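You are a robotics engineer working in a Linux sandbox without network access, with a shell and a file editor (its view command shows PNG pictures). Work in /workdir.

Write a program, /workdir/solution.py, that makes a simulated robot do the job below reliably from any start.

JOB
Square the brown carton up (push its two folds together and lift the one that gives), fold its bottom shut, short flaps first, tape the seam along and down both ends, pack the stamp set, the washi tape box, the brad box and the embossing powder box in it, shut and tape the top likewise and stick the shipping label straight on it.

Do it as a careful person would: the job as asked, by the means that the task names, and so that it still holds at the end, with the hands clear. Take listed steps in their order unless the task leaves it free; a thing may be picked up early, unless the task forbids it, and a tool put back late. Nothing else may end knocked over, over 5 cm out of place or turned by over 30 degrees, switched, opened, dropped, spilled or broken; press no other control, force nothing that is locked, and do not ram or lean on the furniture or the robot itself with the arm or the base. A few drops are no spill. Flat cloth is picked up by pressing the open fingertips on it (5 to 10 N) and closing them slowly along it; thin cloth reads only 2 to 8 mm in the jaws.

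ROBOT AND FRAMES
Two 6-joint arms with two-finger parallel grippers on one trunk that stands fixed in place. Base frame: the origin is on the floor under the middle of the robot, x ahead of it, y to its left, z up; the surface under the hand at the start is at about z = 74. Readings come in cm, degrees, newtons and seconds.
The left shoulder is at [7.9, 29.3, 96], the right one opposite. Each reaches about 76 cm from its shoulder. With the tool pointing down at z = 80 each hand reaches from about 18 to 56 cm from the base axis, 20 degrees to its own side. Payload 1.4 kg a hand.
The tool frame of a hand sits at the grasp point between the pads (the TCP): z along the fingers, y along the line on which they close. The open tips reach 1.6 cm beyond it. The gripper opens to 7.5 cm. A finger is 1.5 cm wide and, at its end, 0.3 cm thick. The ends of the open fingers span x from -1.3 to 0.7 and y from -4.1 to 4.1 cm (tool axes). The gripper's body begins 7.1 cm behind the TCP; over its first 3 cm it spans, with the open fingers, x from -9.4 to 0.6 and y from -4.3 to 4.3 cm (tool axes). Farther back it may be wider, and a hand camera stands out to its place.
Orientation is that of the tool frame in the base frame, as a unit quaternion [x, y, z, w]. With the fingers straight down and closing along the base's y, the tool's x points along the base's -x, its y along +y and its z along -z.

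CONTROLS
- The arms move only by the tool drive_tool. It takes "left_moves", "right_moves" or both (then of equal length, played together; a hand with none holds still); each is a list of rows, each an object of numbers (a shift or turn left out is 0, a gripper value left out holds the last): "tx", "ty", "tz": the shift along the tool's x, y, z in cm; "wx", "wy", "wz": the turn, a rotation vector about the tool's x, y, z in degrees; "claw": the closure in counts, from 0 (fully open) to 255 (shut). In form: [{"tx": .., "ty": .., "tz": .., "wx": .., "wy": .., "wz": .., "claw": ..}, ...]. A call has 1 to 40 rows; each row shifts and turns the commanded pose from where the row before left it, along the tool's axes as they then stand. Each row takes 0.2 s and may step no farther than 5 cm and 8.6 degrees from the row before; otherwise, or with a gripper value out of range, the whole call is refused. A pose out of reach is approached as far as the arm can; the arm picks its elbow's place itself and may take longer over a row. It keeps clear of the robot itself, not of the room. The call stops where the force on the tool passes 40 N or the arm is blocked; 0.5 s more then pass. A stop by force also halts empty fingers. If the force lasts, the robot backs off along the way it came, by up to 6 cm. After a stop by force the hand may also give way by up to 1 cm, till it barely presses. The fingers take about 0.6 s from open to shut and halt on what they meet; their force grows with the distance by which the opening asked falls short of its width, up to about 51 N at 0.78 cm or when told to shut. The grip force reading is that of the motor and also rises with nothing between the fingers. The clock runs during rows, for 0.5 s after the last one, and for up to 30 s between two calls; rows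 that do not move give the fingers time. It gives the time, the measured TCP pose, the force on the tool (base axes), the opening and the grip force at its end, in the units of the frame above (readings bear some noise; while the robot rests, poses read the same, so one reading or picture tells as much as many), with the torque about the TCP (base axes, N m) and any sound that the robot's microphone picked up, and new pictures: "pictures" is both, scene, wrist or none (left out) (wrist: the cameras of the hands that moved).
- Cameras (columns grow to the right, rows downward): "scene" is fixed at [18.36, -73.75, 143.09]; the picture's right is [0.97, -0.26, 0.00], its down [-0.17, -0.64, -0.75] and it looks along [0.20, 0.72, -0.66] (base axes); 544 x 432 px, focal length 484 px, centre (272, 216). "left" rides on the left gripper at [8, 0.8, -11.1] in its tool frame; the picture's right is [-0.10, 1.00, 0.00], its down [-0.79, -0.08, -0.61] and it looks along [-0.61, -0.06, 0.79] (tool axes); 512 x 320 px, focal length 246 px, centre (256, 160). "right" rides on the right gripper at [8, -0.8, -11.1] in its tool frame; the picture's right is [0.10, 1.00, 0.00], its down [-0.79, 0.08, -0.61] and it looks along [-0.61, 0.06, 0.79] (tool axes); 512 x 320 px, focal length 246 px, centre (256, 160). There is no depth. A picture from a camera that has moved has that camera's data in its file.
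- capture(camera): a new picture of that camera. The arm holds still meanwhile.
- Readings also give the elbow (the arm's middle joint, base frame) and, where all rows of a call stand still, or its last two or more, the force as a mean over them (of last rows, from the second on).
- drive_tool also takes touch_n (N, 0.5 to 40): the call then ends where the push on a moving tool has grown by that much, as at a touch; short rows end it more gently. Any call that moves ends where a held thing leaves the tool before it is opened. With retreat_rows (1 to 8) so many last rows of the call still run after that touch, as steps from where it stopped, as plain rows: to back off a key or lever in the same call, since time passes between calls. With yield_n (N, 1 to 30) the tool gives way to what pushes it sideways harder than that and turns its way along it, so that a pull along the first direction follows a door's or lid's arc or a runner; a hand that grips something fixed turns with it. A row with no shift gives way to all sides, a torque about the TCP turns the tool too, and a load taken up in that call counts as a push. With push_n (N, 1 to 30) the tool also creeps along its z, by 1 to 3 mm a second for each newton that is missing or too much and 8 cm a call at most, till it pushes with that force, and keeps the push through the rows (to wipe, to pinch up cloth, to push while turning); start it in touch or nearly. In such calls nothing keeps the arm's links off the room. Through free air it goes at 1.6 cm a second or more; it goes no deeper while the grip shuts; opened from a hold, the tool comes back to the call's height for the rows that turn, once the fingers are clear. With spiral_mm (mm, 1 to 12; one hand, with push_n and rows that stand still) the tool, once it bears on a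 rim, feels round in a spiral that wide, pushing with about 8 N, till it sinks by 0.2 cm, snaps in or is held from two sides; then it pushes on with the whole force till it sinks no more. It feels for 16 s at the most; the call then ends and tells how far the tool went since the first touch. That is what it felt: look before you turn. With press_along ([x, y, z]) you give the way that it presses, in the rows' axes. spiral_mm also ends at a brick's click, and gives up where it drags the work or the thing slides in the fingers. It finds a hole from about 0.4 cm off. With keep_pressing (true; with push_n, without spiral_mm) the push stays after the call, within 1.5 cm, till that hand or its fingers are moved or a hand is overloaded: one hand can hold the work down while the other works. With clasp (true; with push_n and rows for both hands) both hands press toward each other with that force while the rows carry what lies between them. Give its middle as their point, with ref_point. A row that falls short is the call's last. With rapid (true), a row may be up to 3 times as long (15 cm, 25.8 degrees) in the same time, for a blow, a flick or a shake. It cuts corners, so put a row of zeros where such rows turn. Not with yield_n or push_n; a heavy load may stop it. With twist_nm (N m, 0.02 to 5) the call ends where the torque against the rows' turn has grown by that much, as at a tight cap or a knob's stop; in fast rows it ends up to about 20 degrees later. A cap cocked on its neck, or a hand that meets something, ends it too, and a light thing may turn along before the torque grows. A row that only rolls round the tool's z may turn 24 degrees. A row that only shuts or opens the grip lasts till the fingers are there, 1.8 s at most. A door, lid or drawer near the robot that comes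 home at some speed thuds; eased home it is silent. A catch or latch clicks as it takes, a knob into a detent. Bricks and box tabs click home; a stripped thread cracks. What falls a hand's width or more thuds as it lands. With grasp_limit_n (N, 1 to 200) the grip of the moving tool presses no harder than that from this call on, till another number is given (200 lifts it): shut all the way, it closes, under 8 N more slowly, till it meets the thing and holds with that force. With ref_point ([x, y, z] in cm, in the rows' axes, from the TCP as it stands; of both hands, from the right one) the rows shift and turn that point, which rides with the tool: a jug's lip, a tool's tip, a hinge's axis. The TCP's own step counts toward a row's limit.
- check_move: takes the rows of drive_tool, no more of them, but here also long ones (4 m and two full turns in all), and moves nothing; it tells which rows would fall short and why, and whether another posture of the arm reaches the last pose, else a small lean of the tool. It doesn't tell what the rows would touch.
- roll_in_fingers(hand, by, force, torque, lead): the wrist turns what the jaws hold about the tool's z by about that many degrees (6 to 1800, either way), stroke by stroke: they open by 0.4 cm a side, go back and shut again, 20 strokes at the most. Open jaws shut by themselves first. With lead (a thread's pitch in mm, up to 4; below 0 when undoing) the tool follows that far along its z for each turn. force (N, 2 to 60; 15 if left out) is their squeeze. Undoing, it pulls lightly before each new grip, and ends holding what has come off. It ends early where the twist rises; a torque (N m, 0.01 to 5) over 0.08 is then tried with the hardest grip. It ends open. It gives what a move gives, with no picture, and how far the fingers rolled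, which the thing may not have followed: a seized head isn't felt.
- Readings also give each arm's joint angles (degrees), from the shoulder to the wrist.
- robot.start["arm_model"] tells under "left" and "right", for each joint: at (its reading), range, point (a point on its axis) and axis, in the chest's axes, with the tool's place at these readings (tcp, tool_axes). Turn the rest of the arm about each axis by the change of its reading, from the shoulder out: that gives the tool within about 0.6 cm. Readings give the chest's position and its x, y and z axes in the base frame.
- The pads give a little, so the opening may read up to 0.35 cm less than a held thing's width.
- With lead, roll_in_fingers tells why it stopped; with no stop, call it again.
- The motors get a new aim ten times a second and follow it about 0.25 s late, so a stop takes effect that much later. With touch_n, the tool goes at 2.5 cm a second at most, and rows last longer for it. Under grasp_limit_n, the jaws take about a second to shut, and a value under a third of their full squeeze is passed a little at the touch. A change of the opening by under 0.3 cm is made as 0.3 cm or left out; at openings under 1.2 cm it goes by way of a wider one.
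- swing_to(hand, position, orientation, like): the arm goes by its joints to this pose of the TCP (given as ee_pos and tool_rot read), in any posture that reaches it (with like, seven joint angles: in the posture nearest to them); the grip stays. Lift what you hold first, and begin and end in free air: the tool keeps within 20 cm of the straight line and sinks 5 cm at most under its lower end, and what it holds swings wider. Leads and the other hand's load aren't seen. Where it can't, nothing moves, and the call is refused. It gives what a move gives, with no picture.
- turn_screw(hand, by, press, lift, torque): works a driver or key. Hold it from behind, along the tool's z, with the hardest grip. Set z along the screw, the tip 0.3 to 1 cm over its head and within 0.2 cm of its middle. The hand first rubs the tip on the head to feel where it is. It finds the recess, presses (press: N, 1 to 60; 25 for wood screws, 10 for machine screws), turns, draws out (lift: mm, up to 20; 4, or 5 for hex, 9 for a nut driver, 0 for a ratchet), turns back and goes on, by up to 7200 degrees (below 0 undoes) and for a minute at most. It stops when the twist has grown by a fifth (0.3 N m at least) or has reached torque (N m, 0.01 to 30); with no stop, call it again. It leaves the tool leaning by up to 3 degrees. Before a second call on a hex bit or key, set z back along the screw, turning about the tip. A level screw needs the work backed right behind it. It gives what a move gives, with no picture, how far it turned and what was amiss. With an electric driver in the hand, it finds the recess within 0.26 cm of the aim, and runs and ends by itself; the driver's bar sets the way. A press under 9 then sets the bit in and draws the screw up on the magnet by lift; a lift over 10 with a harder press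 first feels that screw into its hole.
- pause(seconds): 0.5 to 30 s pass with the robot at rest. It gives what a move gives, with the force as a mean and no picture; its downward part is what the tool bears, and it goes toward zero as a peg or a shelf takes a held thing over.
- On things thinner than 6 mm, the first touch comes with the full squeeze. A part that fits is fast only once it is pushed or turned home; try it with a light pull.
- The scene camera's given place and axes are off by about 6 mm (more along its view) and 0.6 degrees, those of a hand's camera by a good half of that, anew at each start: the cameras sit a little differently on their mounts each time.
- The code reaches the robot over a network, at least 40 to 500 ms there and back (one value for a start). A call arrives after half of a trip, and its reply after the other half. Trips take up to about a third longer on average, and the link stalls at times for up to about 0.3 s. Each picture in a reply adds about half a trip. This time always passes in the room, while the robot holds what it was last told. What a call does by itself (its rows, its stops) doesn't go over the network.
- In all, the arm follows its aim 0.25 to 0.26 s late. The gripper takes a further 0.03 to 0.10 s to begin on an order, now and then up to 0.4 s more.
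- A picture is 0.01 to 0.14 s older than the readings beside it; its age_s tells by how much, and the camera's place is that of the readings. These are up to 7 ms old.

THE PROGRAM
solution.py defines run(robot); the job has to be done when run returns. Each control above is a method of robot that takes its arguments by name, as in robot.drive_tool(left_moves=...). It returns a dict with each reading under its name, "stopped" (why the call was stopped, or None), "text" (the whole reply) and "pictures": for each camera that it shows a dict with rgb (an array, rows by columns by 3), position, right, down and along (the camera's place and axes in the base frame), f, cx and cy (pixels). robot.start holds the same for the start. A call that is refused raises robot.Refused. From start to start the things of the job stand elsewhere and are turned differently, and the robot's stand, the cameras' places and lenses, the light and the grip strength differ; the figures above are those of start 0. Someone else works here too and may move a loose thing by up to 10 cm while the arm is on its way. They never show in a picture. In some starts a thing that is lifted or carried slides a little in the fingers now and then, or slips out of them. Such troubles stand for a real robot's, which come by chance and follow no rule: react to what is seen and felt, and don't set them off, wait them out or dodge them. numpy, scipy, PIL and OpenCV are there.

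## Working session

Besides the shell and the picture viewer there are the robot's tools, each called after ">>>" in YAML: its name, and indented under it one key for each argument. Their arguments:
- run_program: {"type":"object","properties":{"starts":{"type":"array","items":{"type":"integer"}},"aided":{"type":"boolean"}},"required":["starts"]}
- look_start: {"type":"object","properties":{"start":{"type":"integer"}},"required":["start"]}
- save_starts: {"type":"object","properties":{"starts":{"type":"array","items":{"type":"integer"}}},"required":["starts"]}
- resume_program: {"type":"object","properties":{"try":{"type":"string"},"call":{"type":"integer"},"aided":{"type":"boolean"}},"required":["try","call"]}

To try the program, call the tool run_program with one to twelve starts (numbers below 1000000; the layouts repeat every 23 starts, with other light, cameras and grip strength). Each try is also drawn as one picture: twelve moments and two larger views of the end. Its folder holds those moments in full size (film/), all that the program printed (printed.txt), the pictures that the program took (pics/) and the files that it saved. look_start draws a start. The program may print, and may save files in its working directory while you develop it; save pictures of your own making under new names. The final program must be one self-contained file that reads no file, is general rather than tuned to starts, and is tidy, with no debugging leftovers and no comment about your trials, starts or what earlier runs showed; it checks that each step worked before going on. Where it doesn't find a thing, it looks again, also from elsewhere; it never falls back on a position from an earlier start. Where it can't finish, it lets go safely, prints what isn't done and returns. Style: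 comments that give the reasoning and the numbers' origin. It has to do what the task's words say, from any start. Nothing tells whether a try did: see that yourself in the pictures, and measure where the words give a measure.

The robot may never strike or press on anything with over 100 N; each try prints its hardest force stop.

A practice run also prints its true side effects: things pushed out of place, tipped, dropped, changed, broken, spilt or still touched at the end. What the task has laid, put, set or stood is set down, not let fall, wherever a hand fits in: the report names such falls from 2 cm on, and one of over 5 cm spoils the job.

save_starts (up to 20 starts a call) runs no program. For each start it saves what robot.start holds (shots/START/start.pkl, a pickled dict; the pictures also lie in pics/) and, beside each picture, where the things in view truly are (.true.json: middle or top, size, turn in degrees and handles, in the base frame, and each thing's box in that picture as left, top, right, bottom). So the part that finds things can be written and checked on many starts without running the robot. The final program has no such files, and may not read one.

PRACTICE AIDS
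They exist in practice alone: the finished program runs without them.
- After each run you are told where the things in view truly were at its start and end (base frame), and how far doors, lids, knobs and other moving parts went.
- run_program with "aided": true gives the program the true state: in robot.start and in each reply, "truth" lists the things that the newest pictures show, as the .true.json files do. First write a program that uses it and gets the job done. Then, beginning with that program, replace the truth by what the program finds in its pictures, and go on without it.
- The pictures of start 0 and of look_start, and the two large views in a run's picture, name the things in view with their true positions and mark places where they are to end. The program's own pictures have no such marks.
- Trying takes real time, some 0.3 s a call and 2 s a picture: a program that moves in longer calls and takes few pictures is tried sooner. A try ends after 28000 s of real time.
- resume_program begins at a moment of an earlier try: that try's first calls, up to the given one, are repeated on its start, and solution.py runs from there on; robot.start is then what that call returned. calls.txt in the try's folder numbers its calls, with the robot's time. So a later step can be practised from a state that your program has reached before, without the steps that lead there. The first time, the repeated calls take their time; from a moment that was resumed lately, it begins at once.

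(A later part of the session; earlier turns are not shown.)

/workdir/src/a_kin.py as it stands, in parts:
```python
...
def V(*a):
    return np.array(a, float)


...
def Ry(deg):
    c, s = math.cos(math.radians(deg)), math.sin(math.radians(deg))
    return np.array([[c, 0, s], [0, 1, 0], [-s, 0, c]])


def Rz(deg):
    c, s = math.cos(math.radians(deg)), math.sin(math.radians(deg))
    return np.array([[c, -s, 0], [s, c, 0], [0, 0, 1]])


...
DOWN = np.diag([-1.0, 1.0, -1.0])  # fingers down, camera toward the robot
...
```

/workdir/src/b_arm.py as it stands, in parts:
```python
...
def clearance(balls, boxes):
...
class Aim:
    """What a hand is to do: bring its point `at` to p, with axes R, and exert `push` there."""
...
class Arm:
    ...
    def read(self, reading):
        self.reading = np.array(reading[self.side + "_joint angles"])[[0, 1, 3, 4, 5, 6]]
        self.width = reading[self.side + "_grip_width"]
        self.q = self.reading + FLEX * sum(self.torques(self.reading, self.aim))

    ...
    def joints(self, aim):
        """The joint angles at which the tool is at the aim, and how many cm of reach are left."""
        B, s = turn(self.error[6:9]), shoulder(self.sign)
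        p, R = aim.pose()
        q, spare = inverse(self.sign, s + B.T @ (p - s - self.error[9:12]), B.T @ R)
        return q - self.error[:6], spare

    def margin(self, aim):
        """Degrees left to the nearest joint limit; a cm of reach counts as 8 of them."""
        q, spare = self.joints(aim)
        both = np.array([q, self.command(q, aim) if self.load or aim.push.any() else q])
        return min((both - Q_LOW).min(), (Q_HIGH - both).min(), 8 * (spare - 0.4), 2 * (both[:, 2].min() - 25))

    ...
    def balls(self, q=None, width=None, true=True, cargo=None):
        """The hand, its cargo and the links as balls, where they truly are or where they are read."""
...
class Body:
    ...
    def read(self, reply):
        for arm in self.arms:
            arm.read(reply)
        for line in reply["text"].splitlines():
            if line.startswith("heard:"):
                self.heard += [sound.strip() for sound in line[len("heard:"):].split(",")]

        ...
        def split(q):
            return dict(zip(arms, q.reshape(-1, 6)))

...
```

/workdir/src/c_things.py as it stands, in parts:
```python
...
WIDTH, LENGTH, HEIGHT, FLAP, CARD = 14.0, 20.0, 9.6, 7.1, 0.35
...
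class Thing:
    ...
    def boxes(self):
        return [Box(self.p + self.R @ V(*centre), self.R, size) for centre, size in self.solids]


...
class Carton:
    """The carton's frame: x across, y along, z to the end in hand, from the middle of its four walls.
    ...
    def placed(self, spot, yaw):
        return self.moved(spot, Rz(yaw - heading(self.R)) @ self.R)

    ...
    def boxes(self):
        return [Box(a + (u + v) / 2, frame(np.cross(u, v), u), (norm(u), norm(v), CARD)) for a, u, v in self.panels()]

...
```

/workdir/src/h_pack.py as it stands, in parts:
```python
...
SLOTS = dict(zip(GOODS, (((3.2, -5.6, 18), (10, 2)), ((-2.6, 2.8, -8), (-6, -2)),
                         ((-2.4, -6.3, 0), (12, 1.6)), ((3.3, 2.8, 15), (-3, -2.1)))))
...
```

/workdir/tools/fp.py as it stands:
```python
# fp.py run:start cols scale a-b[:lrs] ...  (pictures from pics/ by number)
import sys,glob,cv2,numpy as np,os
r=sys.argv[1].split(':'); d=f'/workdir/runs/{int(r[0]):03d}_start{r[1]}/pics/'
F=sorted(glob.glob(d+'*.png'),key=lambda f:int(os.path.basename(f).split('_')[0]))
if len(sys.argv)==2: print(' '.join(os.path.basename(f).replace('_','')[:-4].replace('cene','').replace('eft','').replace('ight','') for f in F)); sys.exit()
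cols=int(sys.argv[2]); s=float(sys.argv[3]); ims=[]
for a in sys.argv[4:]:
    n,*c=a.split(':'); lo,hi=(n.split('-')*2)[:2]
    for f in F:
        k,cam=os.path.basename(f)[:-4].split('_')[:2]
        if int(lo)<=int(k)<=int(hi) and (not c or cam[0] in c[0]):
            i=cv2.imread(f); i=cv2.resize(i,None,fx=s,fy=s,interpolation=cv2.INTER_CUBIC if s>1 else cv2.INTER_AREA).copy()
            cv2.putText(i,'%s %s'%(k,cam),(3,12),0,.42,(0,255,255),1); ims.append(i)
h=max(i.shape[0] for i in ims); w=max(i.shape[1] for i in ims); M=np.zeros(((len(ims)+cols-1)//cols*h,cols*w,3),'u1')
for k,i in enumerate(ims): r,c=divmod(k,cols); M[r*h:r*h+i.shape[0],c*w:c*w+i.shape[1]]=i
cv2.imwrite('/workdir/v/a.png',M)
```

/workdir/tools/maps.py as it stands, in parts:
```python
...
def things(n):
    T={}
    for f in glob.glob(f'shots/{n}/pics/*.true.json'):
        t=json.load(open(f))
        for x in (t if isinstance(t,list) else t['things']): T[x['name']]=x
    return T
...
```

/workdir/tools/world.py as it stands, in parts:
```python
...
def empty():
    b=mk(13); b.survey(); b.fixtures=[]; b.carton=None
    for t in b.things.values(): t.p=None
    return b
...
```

View /workdir/v/b.png

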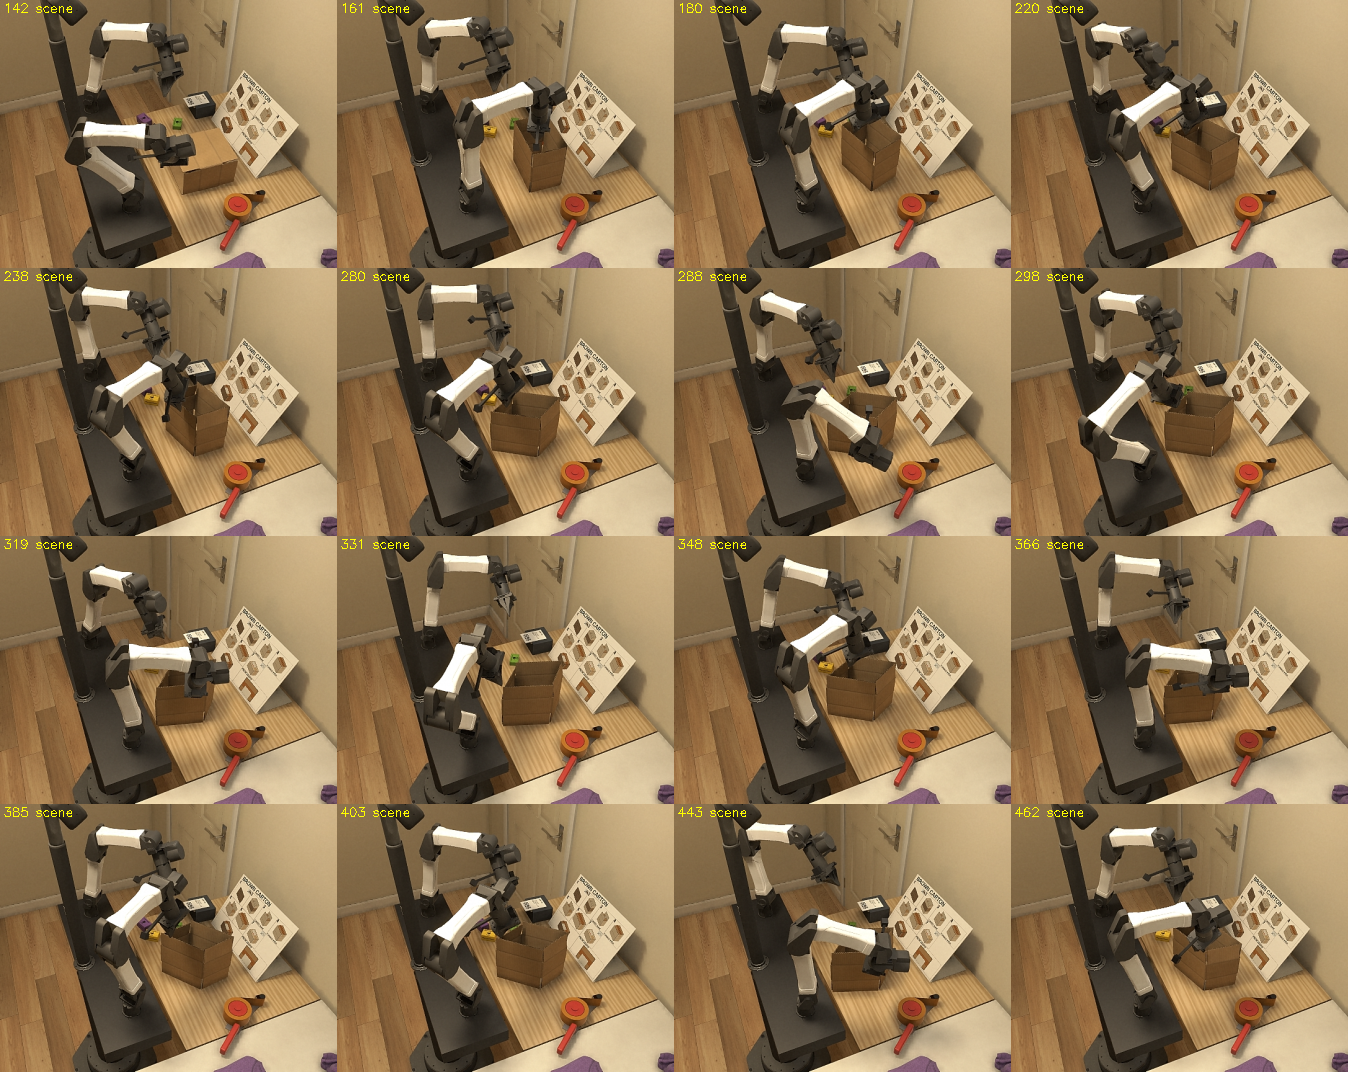

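View /workdir/v/a.png

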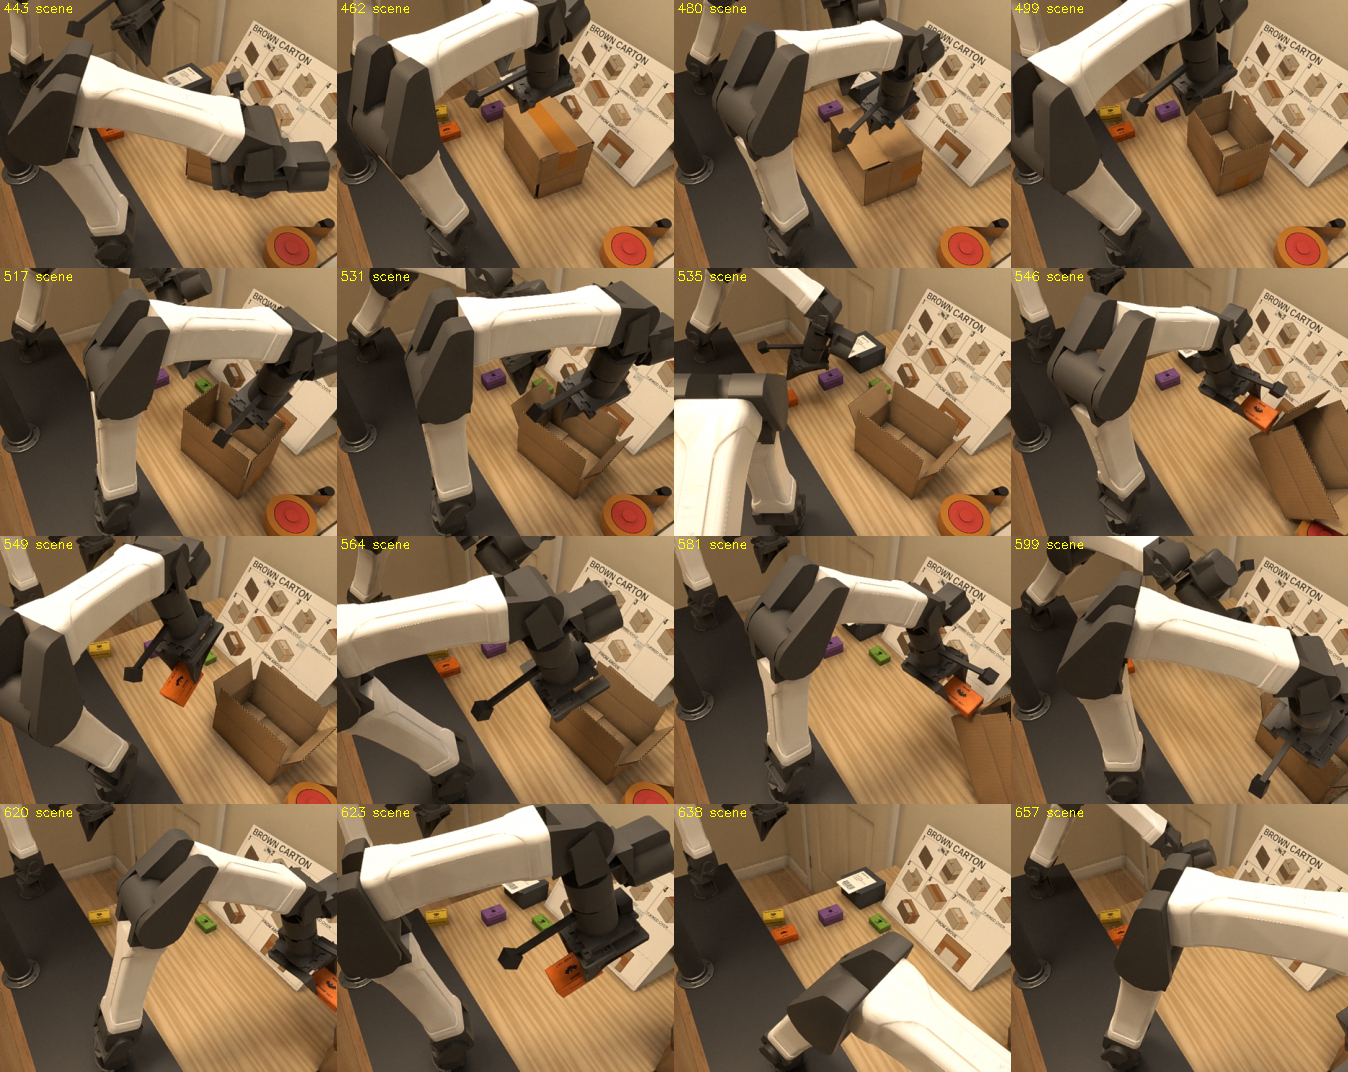

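```bash
cd /workdir && for d in runs/129_start* runs/121_start*; do echo "$d $(awk '/MARK square/,/MARK shut1/' $d/log.txt | grep -E " (watch|flat) " | grep -o "true([^)]*) s[0-9]*" | sed 's/true([^,]*,[^,]*,\([0-9]*\)[^,]*,\([^)]*\)) /z\1:\2:/' | tr '\n' ' ') $(awk '/MARK square/,/MARK shut1/' $d/log.txt | grep Trying | tr '\n' ' ')"; done; python tools/fp.py 130:49 3 0.8 538 545 548 && cp v/a.png v/b.png;  python tools/fp.py 130:52 3 0.85 158-160 177-179 183-185 217-219
```

```text
runs/129_start24 z85:2.3:s90 z85:3.6:s87 z85:3.9:s87 z85:7.3:s90 z85:6.8:s90 z85:10.5:s87  
runs/129_start25 z81:-4.5:s84 z85:-2.8:s84 z85:14.5:s85 z85:18.9:s87 z85:18.7:s87 z85:24.0:s89 z85:26.2:s87 z85:26.2:s87  
runs/129_start28 z81:-4.5:s89 z85:-2.8:s87 z85:15.3:s88 z85:21.3:s83 z85:22.5:s87 z85:22.8:s87 z85:25.9:s89 z85:25.9:s87 z85:25.6:s87  Trying again: the flaps jam 
runs/129_start30 z81:-5.1:s92 z85:-6.5:s92 z85:15.9:s89 z85:17.1:s87 z85:17.1:s87 z85:20.7:s89 z85:38.4:s87 z85:29.1:s87 z85:29.1:s87 z85:29.7:s87 z85:29.7:s87  Trying again: a long flap has not been folded 
runs/129_start33 z85:13.0:s88 z85:16.3:s87 z85:15.9:s87 z85:18.3:s88 z85:20.7:s87 z85:20.7:s87  
runs/129_start34 z85:15.4:s90 z85:18.3:s87 z85:18.1:s87 z85:21.9:s89 z85:22.9:s87 z85:23.7:s87  
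runs/129_start37 z85:2.8:s87 z85:16.2:s89 z85:18.9:s87 z85:18.6:s87 z85:20.9:s88 z85:22.2:s87 z85:22.3:s87  
runs/129_start39 z81:4.8:s90 z85:7.7:s86 z85:11.3:s87 z85:11.6:s87 z85:14.5:s88 z85:15.3:s87 z85:15.3:s87  
runs/129_start41 z85:3.4:s89 z85:15.1:s90 z85:16.6:s87 z85:16.8:s87 z85:20.0:s89 z85:21.9:s87 z85:21.9:s87  
runs/129_start42 z81:-5.7:s91 z85:-2.5:s86 z85:16.6:s88 z85:18.9:s87 z85:18.9:s87 z85:22.9:s89 z85:24.4:s87 z85:24.3:s87  
runs/129_start44 z85:14.2:s86 z85:17.1:s87 z85:17.5:s87 z85:20.9:s88 z85:25.9:s87 z85:26.2:s87  
runs/129_start45 z85:-0.0:s90 z85:14.4:s91 z85:15.3:s87 z85:15.1:s87 z85:18.0:s88 z85:18.3:s87 z85:18.3:s87  
runs/121_start20 z85:2.8:s89 z85:14.2:s91 z85:16.8:s87 z85:16.8:s87 z85:16.8:s87 z85:17.4:s87 z85:17.1:s87 z85:17.1:s87 z85:17.7:s87 z85:17.7:s87 z85:20.0:s88 z85:21.3:s87 z85:21.5:s87  Trying again: a short flap has not been folded Trying again: a short flap has not been folded 
runs/121_start21 z85:12.2:s87 z85:15.9:s87 z85:15.9:s87 z85:20.1:s89 z85:22.2:s87 z85:22.2:s87  
runs/121_start22 z85:0.6:s90 z85:15.7:s90 z85:17.1:s87 z85:17.4:s87 z85:20.4:s88 z85:21.6:s87 z85:21.6:s87  
runs/121_start23 z81:-4.2:s90 z85:-3.1:s90 z85:15.4:s90 z85:15.9:s87 z85:15.7:s87 z85:18.3:s89 z85:19.4:s87 z85:19.9:s87  
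runs/121_start26 z85:8.8:s85 z85:14.0:s87 z85:14.2:s87 z85:15.7:s88 z85:16.2:s87 z85:16.5:s87  
runs/121_start27 z85:2.3:s84 z85:15.1:s87 z85:18.0:s87 z85:18.1:s87 z85:19.9:s88 z85:23.1:s87 z85:22.9:s87  
runs/121_start29 z81:4.8:s92 z85:2.2:s94 z85:3.1:s87 z85:2.8:s87 z85:4.5:s88 z85:5.9:s87 z85:5.9:s87  
runs/121_start31 z81:-3.1:s80 z85:-1.1:s86 z85:26.2:s88 z85:30.1:s84 z85:31.0:s87 z85:31.1:s87 z85:31.1:s87 z85:32.8:s90 z85:34.8:s87 z85:35.0:s87  Trying again: the flaps jam 
runs/121_start32 z81:-5.9:s88 z85:-6.8:s91 z85:14.8:s89 z85:15.9:s87 z85:15.7:s87 z85:19.9:s89 z85:20.7:s87 z85:20.7:s87 z85:22.2:s87  
runs/121_start35 z81:-4.5:s88 z85:-4.8:s89 z85:15.4:s89 z85:18.6:s87 z85:18.9:s87 z85:18.9:s87 z85:21.6:s89 z85:23.3:s87 z85:24.0:s87  Trying again: a short flap has not been folded 
runs/121_start36 z81:4.5:s91 z85:3.6:s90 z85:4.5:s87 z85:4.5:s87 z85:6.2:s88 z85:8.4:s87 z85:8.4:s87  
runs/121_start38 z85:-0.0:s89 z85:14.8:s91 z85:16.6:s87 z85:16.6:s87 z85:19.8:s89 z85:20.4:s87 z85:21.9:s87  
```

View /workdir/v/b.png

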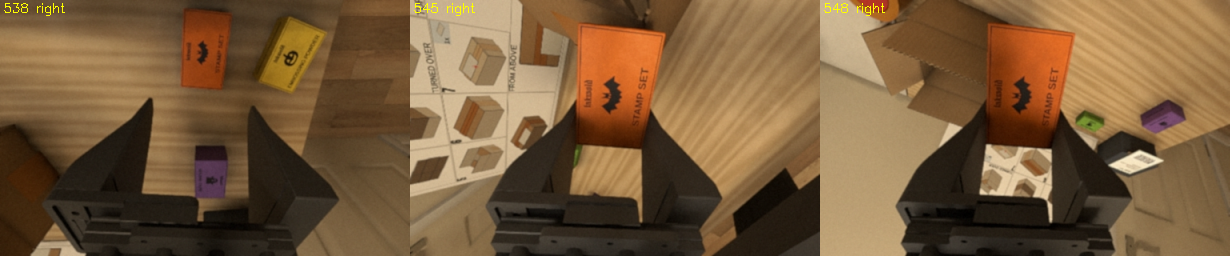

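View /workdir/v/a.png

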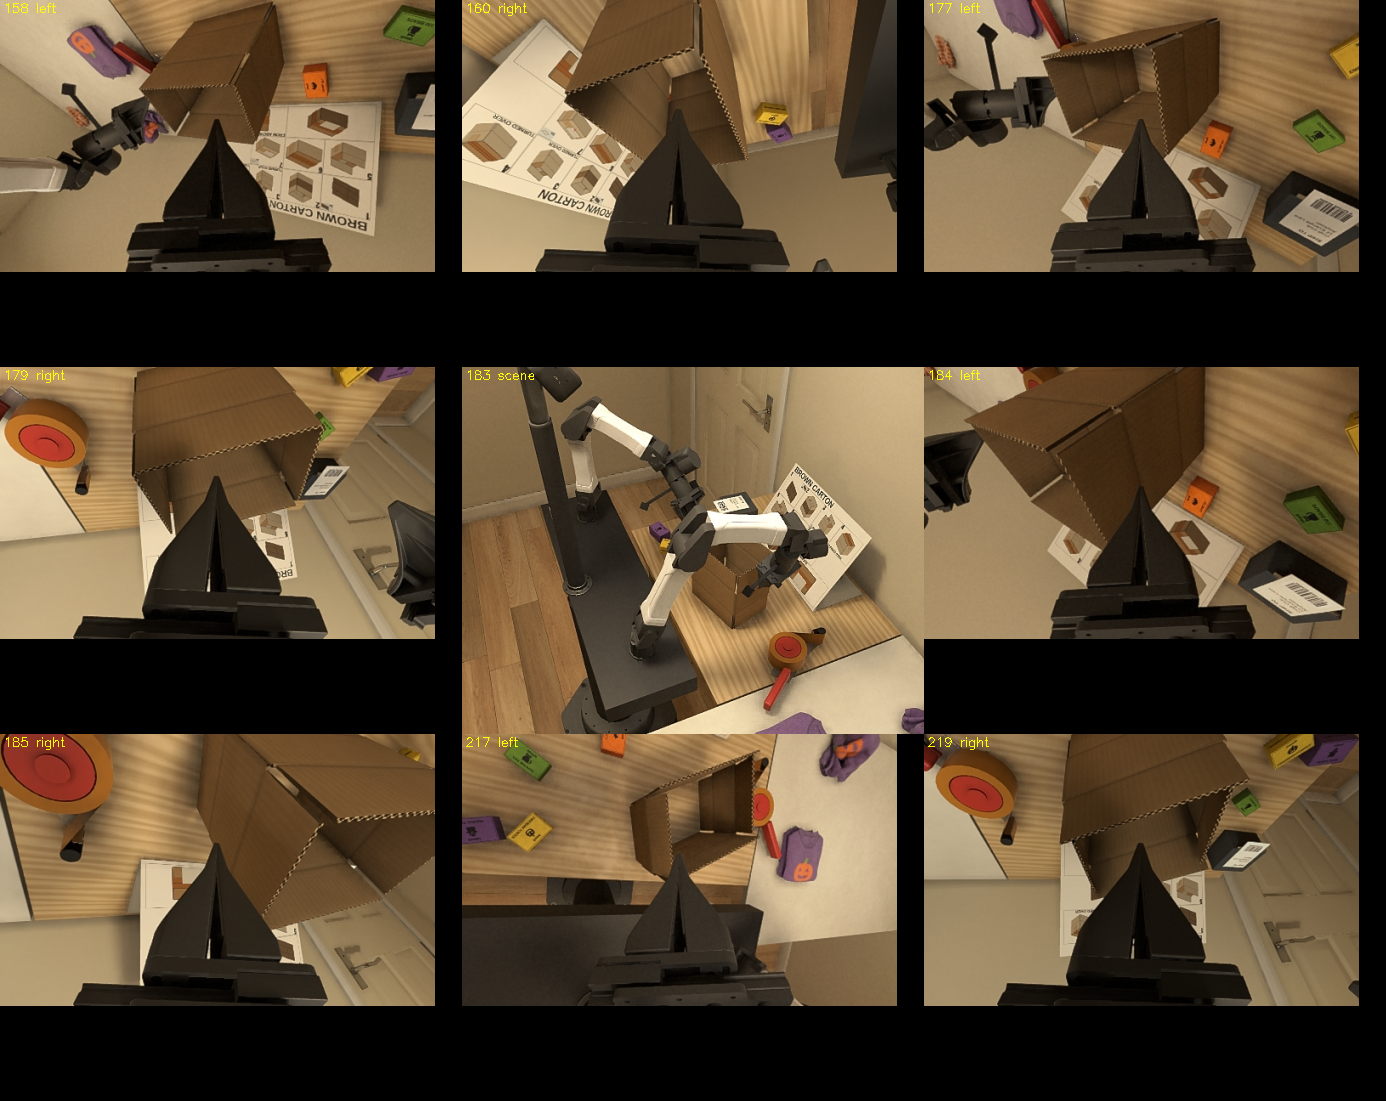

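```bash
cd /workdir && awk '/MARK up/,/Trying again/' runs/129_start28/log.txt | cut -c1-170 | tail -34; echo; awk '/MARK up/,/Trying again/' runs/121_start31/log.txt | cut -c1-170 | tail -36; awk '$1>=176 && $1<=212' runs/130_start52/calls.txt | awk '{printf "%s:%s%s ",$1,$2,substr($4,1,1)}'
```

```text
   real 177 s cpu 30 MARK up 161 t 335.0
#161 flaps [-3.0 0.0 0.0 0.0] true(41.6,-21.8,85.9,-2.8) s87 b:1/-0/0/0 t:0/-0/1/0
#161 bring -35.5 C(40.0,-22.0,15.0 s87) 2.4 
#166 check C(41.7,-22.0,-2.8 s87) 0.36 1.0 
#171 clamp 20.6 ((38 15) (38 30)) [0.0 -0.1 0.3] [-0.3 0.1 -0.3] 
#172 carried true(40.0,-21.8,86.6,14.8) s89 b:1/-0/0/0 t:0/-0/1/1
#173 carried true(40.0,-21.8,85.9,15.3) s88 b:1/-0/0/0 t:0/-0/1/1
#180 watch C(40.0,-21.7,14.9 s90) 0.46 [0.0 0.0 0.0 0.0] true(40.0,-21.8,85.9,15.3) s88 b:1/-0/0/0 t:0/-0/1/1
#180 flaps [-3.0 0.0 0.0 -3.0] true(40.0,-21.8,85.9,15.3) s88 b:1/-0/0/0 t:0/-0/1/1
#180 ways ([-39.9 -9.6 -3.5] [12.0 -10.0 1.0]) -2.8 2.5 
#185 check C(40.1,-22.0,15.2 s90) 0.39 1 
#188 pair right 2.6 4.9 C(40.0,-21.7,14.9 s90) [-0.2 0.2 -0.2] 
#189 pair right 11.8 4.9 C(40.1,-21.7,14.9 s90) [0.0 -0.3 -0.3] 
#190 pair right 14.4 4.8 C(40.1,-21.7,14.9 s90) [0.3 -0.9 -0.2] 
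#191 pair right 17.0 4.8 C(40.1,-21.7,14.9 s90) [0.3 -0.9 -0.3] 
#192 pair right 21.9 4.9 C(40.1,-21.7,14.9 s90) [0.3 -0.8 -0.3] 
#193 pair right 27.1 4.8 C(40.0,-21.7,14.9 s90) [0.3 -0.7 -0.3] 
#194 pair right 34.1 4.8 C(40.1,-21.7,14.9 s90) [0.4 -0.7 -0.3] 
#196 pair left 3.4 5.3 C(40.1,-21.7,14.9 s90) [0.3 0.0 0.1] 
#197 pair left 11.2 5.1 C(40.0,-21.7,14.9 s90) [0.3 0.4 0.1] 
#198 pair left 14.4 4.4 C(40.0,-21.7,14.9 s90) [0.2 0.8 -0.4] 
#199 pair left 15.6 4.3 C(40.0,-21.6,14.9 s90) [0.3 1.2 -0.8] 
#200 pair left 18.0 4.4 C(40.0,-21.7,14.9 s90) [0.2 1.2 -1.1] 
#201 pair left 22.8 4.4 C(40.0,-21.6,14.9 s90) [0.2 1.4 -1.4] 
#202 pair left 28.0 4.4 C(40.0,-21.6,14.9 s90) [0.2 1.4 -1.3] 
#203 pair left 32.4 4.4 C(40.0,-21.6,14.9 s90) [0.2 1.5 -1.1] 
#204 pair left 38.4 4.4 C(40.0,-21.6,14.9 s90) [0.1 1.5 -1.0] 
#205 pair left 44.5 4.4 C(40.0,-21.6,14.9 s90) [0.1 1.6 -0.9] 
#206 pair left 48.4 4.4 C(40.0,-21.6,14.9 s90) [0.1 1.7 -0.5] 
#207 pair left 52.6 4.5 C(40.0,-21.6,14.9 s90) [0.1 1.6 -0.4] 
Trying again: the flaps jam

#173 clamp 20.5 ((38 15) (38 30)) [-0.1 -0.1 0.4] [-0.3 0.2 -0.3] 
#174 carried true(42.0,-19.9,86.8,25.7) s88 b:1/0/0/-1 t:0/0/1/1
#175 carried true(42.0,-19.8,86.0,26.2) s88 b:1/0/0/-1 t:0/0/1/1
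#182 watch C(42.1,-19.7,25.6 s90) 0.48 [0.0 0.0 0.0 0.0] true(42.0,-19.8,85.9,26.2) s88 b:1/0/0/-1 t:0/0/1/1
#182 flaps [-3.0 0.0 0.0 -3.0] true(42.0,-19.8,85.9,26.2) s88 b:1/0/0/-1 t:0/0/1/1
#182 ways ([-39.9 -9.6 -3.5] [12.0 -10.0 1.0]) -2.8 2.2 
#187 check C(42.1,-19.8,26.0 s90) 0.42 1.0 
#190 pair right 2.1 4.8 C(42.1,-19.7,25.6 s90) [0.0 0.2 -0.3] 
#191 pair right 11.4 4.9 C(42.1,-19.8,25.6 s90) [0.3 -0.3 -0.4] 
#192 pair right 14.1 4.8 C(42.1,-19.8,25.6 s90) [0.5 -0.9 -0.4] 
#193 pair right 17.0 4.8 C(42.1,-19.7,25.6 s90) [0.5 -0.9 -0.4] 
#194 pair right 20.0 4.8 C(42.1,-19.7,25.6 s90) [0.5 -1.0 -0.5] 
#195 pair right 24.4 4.8 C(42.1,-19.7,25.6 s90) [0.6 -0.9 -0.5] 
#196 pair right 31.9 4.8 C(42.0,-19.7,25.6 s90) [0.6 -0.8 -0.6] 
#197 pair right 41.0 4.8 C(42.0,-19.7,25.6 s90) [0.6 -0.7 -0.6] 
#199 pair left 3.3 5.2 C(42.0,-19.7,25.6 s90) [0.1 0.0 0.1] 
#200 pair left 10.1 4.9 C(42.0,-19.6,25.6 s90) [0.1 0.5 -0.1] 
#201 pair left 13.0 4.5 C(42.0,-19.6,25.6 s90) [0.0 0.8 -0.4] 
#202 pair left 15.6 4.6 C(42.0,-19.6,25.6 s90) [0.0 1.0 -0.6] 
#203 pair left 19.2 4.5 C(42.0,-19.6,25.6 s90) [-0.0 1.1 -0.9] 
#204 pair left 24.0 4.4 C(42.0,-19.6,25.6 s90) [0.0 1.2 -1.2] 
#205 pair left 30.2 4.4 C(42.0,-19.6,25.6 s90) [0.0 1.4 -1.3] 
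#206 pair left 36.7 4.3 C(42.0,-19.6,25.6 s90) [-0.0 1.5 -1.2] 
#207 pair left 43.2 4.4 C(42.0,-19.6,25.6 s90) [-0.0 1.5 -0.9] 
#208 pair left 48.5 4.4 C(42.0,-19.7,25.6 s90) [-0.0 1.6 -0.7] 
#209 pair left 52.1 4.5 C(42.0,-19.7,25.6 s90) [-0.1 1.7 -0.4] 
#211 pair right 36.0 4.6 C(42.0,-19.7,25.6 s90) [0.3 -0.9 0.0] 
#212 pair right 39.4 4.6 C(42.1,-19.7,25.6 s90) [0.3 -0.7 0.1] 
#213 pair right 41.5 4.6 C(42.1,-19.7,25.6 s90) [0.3 -0.9 0.2] 
#214 pair right 44.4 4.6 C(42.1,-19.7,25.6 s90) [0.3 -0.9 0.1] 
#215 pair right 50.2 4.6 C(42.1,-19.8,25.6 s90) [0.3 -0.7 0.0] 
#216 pair right 53.8 4.6 C(42.1,-19.7,25.6 s90) [0.3 -0.8 0.2] 
#217 pair right 56.3 4.6 C(42.1,-19.8,25.6 s90) [0.3 -0.9 0.3] 
#218 pair right 57.9 4.6 C(42.1,-19.8,25.6 s90) [0.3 -0.9 0.4] 
#219 pair right 60.8 4.6 C(42.1,-19.7,25.6 s90) [0.3 -0.8 0.4] 
Trying again: the flaps jam
176:357.4d 177:358.3d 178:359.1d 179:360.0d 180:361.7d 181:363.8d 182:365.5d 183:370.5d 184:376.7d 185:376.9c 186:381.8d 187:382.0c 188:382.2c 189:404.8d 190:408.0d 191:408.1c 192:408.4c 193:408.7c 194:412.6d 195:413.5d 196:415.8d 197:417.9d 198:418.9d 199:421.4d 200:422.7d 201:425.0d 202:425.2c 203:428.7d 204:428.9c 205:429.1c 206:441.0d 207:444.0d 208:444.1c 209:444.4c 210:444.7c 211:448.4d 212:449.3d 
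```

```bash
cd /workdir && python tools/fp.py 130:43 | tr ' ' '\n' | awk '$0+0>560' | tr '\n' ' '
```

```text
569l 570s 574r 585r 586s 594r 597l 598s 601l 618l 619s 622r 635r 636s 645r 647s 648l 649r 650r 655r 661r 663s 664l 665r 666r 668l 670r 671s 674s 675l 676r 714l 716r 717s 719s 720l 721r 731l 733r 734s 736s 737l 738r 746l 748r 749s 751s 752l 753r 762l 764r 765s 769l 771r 772s 774s 775l 776r 785l 787r 788s 790s 791l 792r 801l 803r 804s 806s 807l 808r 816l 818r 819s 823l 825r 826s 828s 829l 830r 839l 841r 842s 844s 845l 846r 856l 858r 859s 861s 862l 863r 873l 875r 876s 880l 882r 883s 885s 886l 887r 897l 899r 900s 902s 903l 904r 914l 916r 917s 919s 920l 921r 930l 932r 933s 935s 936l 937r 946l 948r 949s 951s 952l 953r 984l 986r 987s 989s 990l 991r 998l 1000r 1001s 1003s 1004l 1005r 1015l 1017r 1018s 1020s 1021l 1022r 1029l 1031r 1032s 1036l 1038r 1039s 1041s 1042l 1043r 1053l 1055r 1056s 1058s 1059l 1060r 1068l 1070r 1071s 1073s 1074l 1075r 1083l 1085r 1086s 1089s 1090l 1091r 
```

```bash
cd /workdir && python tools/fp.py 130:43 3 0.85 645 650 655 661 666 670 714 731 733
```

```text
(no output)
```

View /workdir/v/a.png

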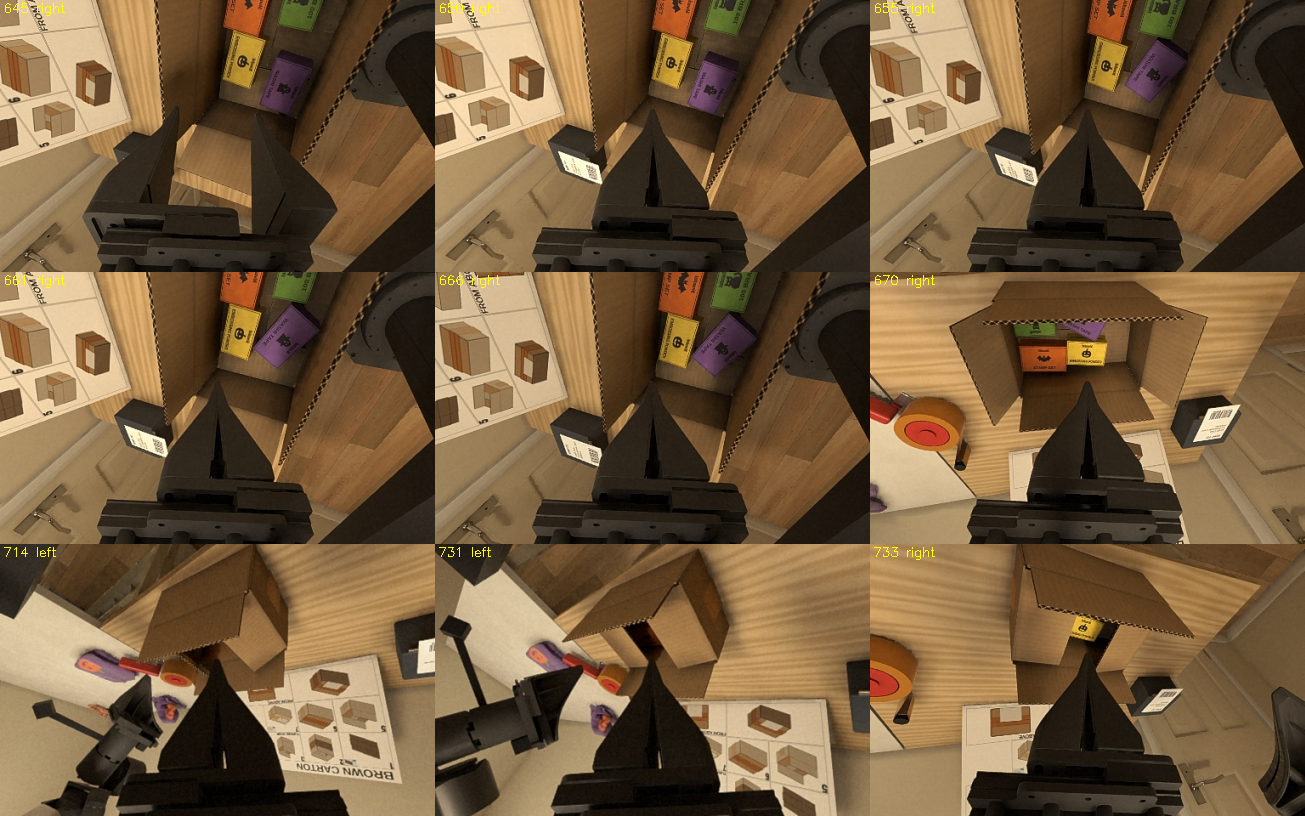

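```bash
cd /workdir && sed -n '80,200p' tools/world.py | cut -c1-220; cat > /tmp/s1.py <<'EOF'
import sys; sys.argv=['x']
src=open('/workdir/tools/world.py').read().split("def grid")[0]
exec(src)
import builtins; P=builtins.print
b=empty(); arm=b.right
for place in ((40,-20,15),(39,-26,14),(42,-14,0),(32,-26,14)):
  c=Carton(O,np.eye(3)); c.flaps[1]=90; c.flaps[0,1::2]=-24; c=c.placed(place[:2],place[2]); b.carton=c
  for name in ('washi tape box','embossing powder box'):
    t=b.things[name]; P(place,name)
    for share in (0.6,0.8,1.0,1.2):
      for tshare in (0.6,1.0,):
       for w in (0,3):
        def aim(y,up=0):
            x,_,tilt=V(*SLOTS[name][0]); z=CARD+2*t.height-HEIGHT/2-0.9+up
            return Aim(c.p+c.R@V(share*x,y,z),c.R@Ry(-tshare*tilt)@Rz(90)@Ry(-3-4.3*y)@DOWN,V(.7,0,1.6))
        keys=[(6.7,9),(7.7,2),(7.7,0),(6.5,0),(5,0),(3.3,0),(2.2,0),(5.1,9)]
        if place[0]==40 or (share==1 and w==3): P('  ',share,tshare,w,[round(float(clearance(arm.balls(arm.joints(aim(*k))[0],w),c.boxes())),1) for k in keys],round(min(arm.margin(aim(*k)) for k in keys)))
EOF
python /tmp/s1.py
```

```text
    for x in xs:
        print(x,'  '.join(''.join('.' if r<0 else str(int(r)) for r in (f(x,y,a) for y in ys)) for a in yaws))
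def go(n):
    b=mk(n)
    t0=time.time(); ok=True
    for name,(_,step) in zip(MARKS,b.steps()):
        t=time.time()
        try: b.retry(step,3)
        except Trouble as e: b.out.append('FAIL %s: %s %s'%(name,e,[f.name for f in traceback.extract_tb(e.__traceback__)[1:]])); ok=False; break
        except Exception: b.out.append(traceback.format_exc()[-260:]); ok=False; break
        if time.time()-t>8: b.out.append('%s %.0fs'%(name,time.time()-t))
        if name==STOP: break
    return '%d %s %.0fs calls %d rows %d pics %d | '%(n,'ok' if ok else 'BAD',time.time()-t0,b.calls,b.rows,b.pics)+' | '.join(dict.fromkeys(b.out))
STOP=([a for a in sys.argv[2:] if a[0]!='-']+[None])[0]
if __name__=='__main__':
    from multiprocessing import Pool
    ns=list(range(23)) if sys.argv[1]=='all' else list(map(int,sys.argv[1].split(',')))
    with Pool(2) as p:
        for o in p.imap(go,ns): print(o,flush=True)
(40, -20, 15) washi tape box
   0.6 0.6 0 [3.1, 0.7, 0.2, 0.5, 0.5, 0.6, 0.6, 4.0] 27
   0.6 0.6 3 [2.4, 0.7, 0.2, 0.5, 0.5, 0.5, 0.5, 2.6] 27
   0.6 1.0 0 [3.1, 0.7, -0.2, 0.3, 0.5, 0.5, 0.5, 4.3] 23
   0.6 1.0 3 [2.8, 0.7, -0.2, 0.3, 0.4, 0.4, 0.4, 3.0] 23
   0.8 0.6 0 [3.1, 0.7, 0.2, 0.5, 0.5, 0.6, 0.6, 3.5] 28
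   0.8 0.6 3 [2.0, 0.7, 0.2, 0.5, 0.5, 0.5, 0.5, 2.2] 28
   0.8 1.0 0 [3.1, 0.7, -0.3, 0.2, 0.5, 0.5, 0.5, 3.8] 24
   0.8 1.0 3 [2.3, 0.7, -0.3, 0.2, 0.4, 0.4, 0.4, 2.5] 24
   1.0 0.6 0 [2.8, 0.7, 0.3, 0.5, 0.5, 0.6, 0.6, 3.0] 28
   1.0 0.6 3 [1.5, 0.7, 0.3, 0.5, 0.5, 0.5, 0.5, 1.8] 28
   1.0 1.0 0 [3.1, 0.7, -0.3, 0.2, 0.5, 0.5, 0.5, 3.3] 24
   1.0 1.0 3 [1.9, 0.7, -0.3, 0.2, 0.4, 0.4, 0.4, 2.0] 24
   1.2 0.6 0 [2.3, 0.3, 0.3, 0.3, 0.4, 0.4, 0.4, 2.5] 29
   1.2 0.6 3 [1.2, 0.3, 0.3, 0.3, 0.4, 0.4, 0.4, 1.2] 29
   1.2 1.0 0 [2.6, 0.7, -0.3, 0.2, 0.5, 0.5, 0.5, 2.8] 25
   1.2 1.0 3 [1.5, 0.7, -0.3, 0.2, 0.4, 0.4, 0.4, 1.5] 25
(40, -20, 15) embossing powder box
   0.6 0.6 0 [2.9, 0.7, 0.3, 0.3, 0.3, 0.3, 0.3, 3.9] 32
   0.6 0.6 3 [2.4, 0.7, 0.2, 0.2, 0.2, 0.2, 0.2, 2.5] 32
   0.6 1.0 0 [2.9, 0.7, 0.1, 0.1, 0.1, 0.1, 0.2, 3.6] 32
   0.6 1.0 3 [2.8, 0.7, -0.1, -0.1, -0.1, -0.1, -0.0, 3.2] 32
   0.8 0.6 0 [2.9, 0.7, 0.3, 0.3, 0.3, 0.3, 0.3, 3.2] 32
   0.8 0.6 3 [1.8, 0.7, 0.2, 0.2, 0.2, 0.2, 0.2, 1.9] 32
   0.8 1.0 0 [2.9, 0.7, 0.1, 0.1, 0.1, 0.1, 0.2, 3.8] 32
   0.8 1.0 3 [2.4, 0.7, -0.1, -0.1, -0.1, -0.1, -0.0, 2.6] 32
   1.0 0.6 0 [2.5, 0.7, 0.3, 0.3, 0.3, 0.3, 0.3, 2.6] 32
   1.0 0.6 3 [1.2, 0.7, 0.2, 0.2, 0.2, 0.2, 0.2, 1.4] 32
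   1.0 1.0 0 [2.9, 0.7, 0.1, 0.1, 0.1, 0.1, 0.2, 3.2] 32
   1.0 1.0 3 [1.8, 0.7, -0.1, -0.1, -0.1, -0.1, -0.0, 1.9] 32
   1.2 0.6 0 [1.8, 0.1, 0.1, 0.2, 0.2, 0.3, 0.3, 2.0] 32
   1.2 0.6 3 [0.7, 0.1, 0.1, 0.2, 0.2, 0.2, 0.2, 0.7] 32
   1.2 1.0 0 [2.4, 0.7, 0.1, 0.1, 0.1, 0.1, 0.2, 2.6] 32
   1.2 1.0 3 [1.2, 0.7, -0.1, -0.1, -0.1, -0.1, -0.0, 1.2] 32
(39, -26, 14) washi tape box
   1.0 0.6 3 [1.5, 0.7, -0.5, 0.1, 0.5, 0.5, 0.5, 1.8] 21
   1.0 1.0 3 [1.9, 0.7, -1.1, -0.5, 0.1, 0.4, 0.4, 2.0] 22
(39, -26, 14) embossing powder box
   1.0 0.6 3 [1.2, 0.7, 0.2, 0.2, 0.2, 0.2, 0.2, 1.4] 22
   1.0 1.0 3 [1.8, 0.7, -0.1, -0.1, -0.1, -0.1, -0.0, 1.9] 21
(42, -14, 0) washi tape box
   1.0 0.6 3 [1.5, 0.7, 0.5, 0.5, 0.5, 0.5, 0.5, 1.8] 36
   1.0 1.0 3 [1.9, 0.7, 0.4, 0.4, 0.4, 0.4, 0.4, 2.0] 31
(42, -14, 0) embossing powder box
   1.0 0.6 3 [1.2, 0.7, 0.2, 0.2, 0.2, 0.2, 0.2, 1.4] 49
   1.0 1.0 3 [1.8, 0.7, -0.1, -0.1, -0.1, -0.1, -0.0, 1.9] 56
(32, -26, 14) washi tape box
   1.0 0.6 3 [1.5, 0.7, -0.3, 0.3, 0.5, 0.5, 0.5, 1.8] 24
   1.0 1.0 3 [1.9, 0.7, -0.9, -0.3, 0.3, 0.4, 0.4, 2.0] 24
(32, -26, 14) embossing powder box
   1.0 0.6 3 [1.2, 0.7, 0.2, 0.2, 0.2, 0.2, 0.2, 1.4] 24
   1.0 1.0 3 [1.8, 0.7, -0.1, -0.1, -0.1, -0.1, -0.0, 1.9] 24
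```

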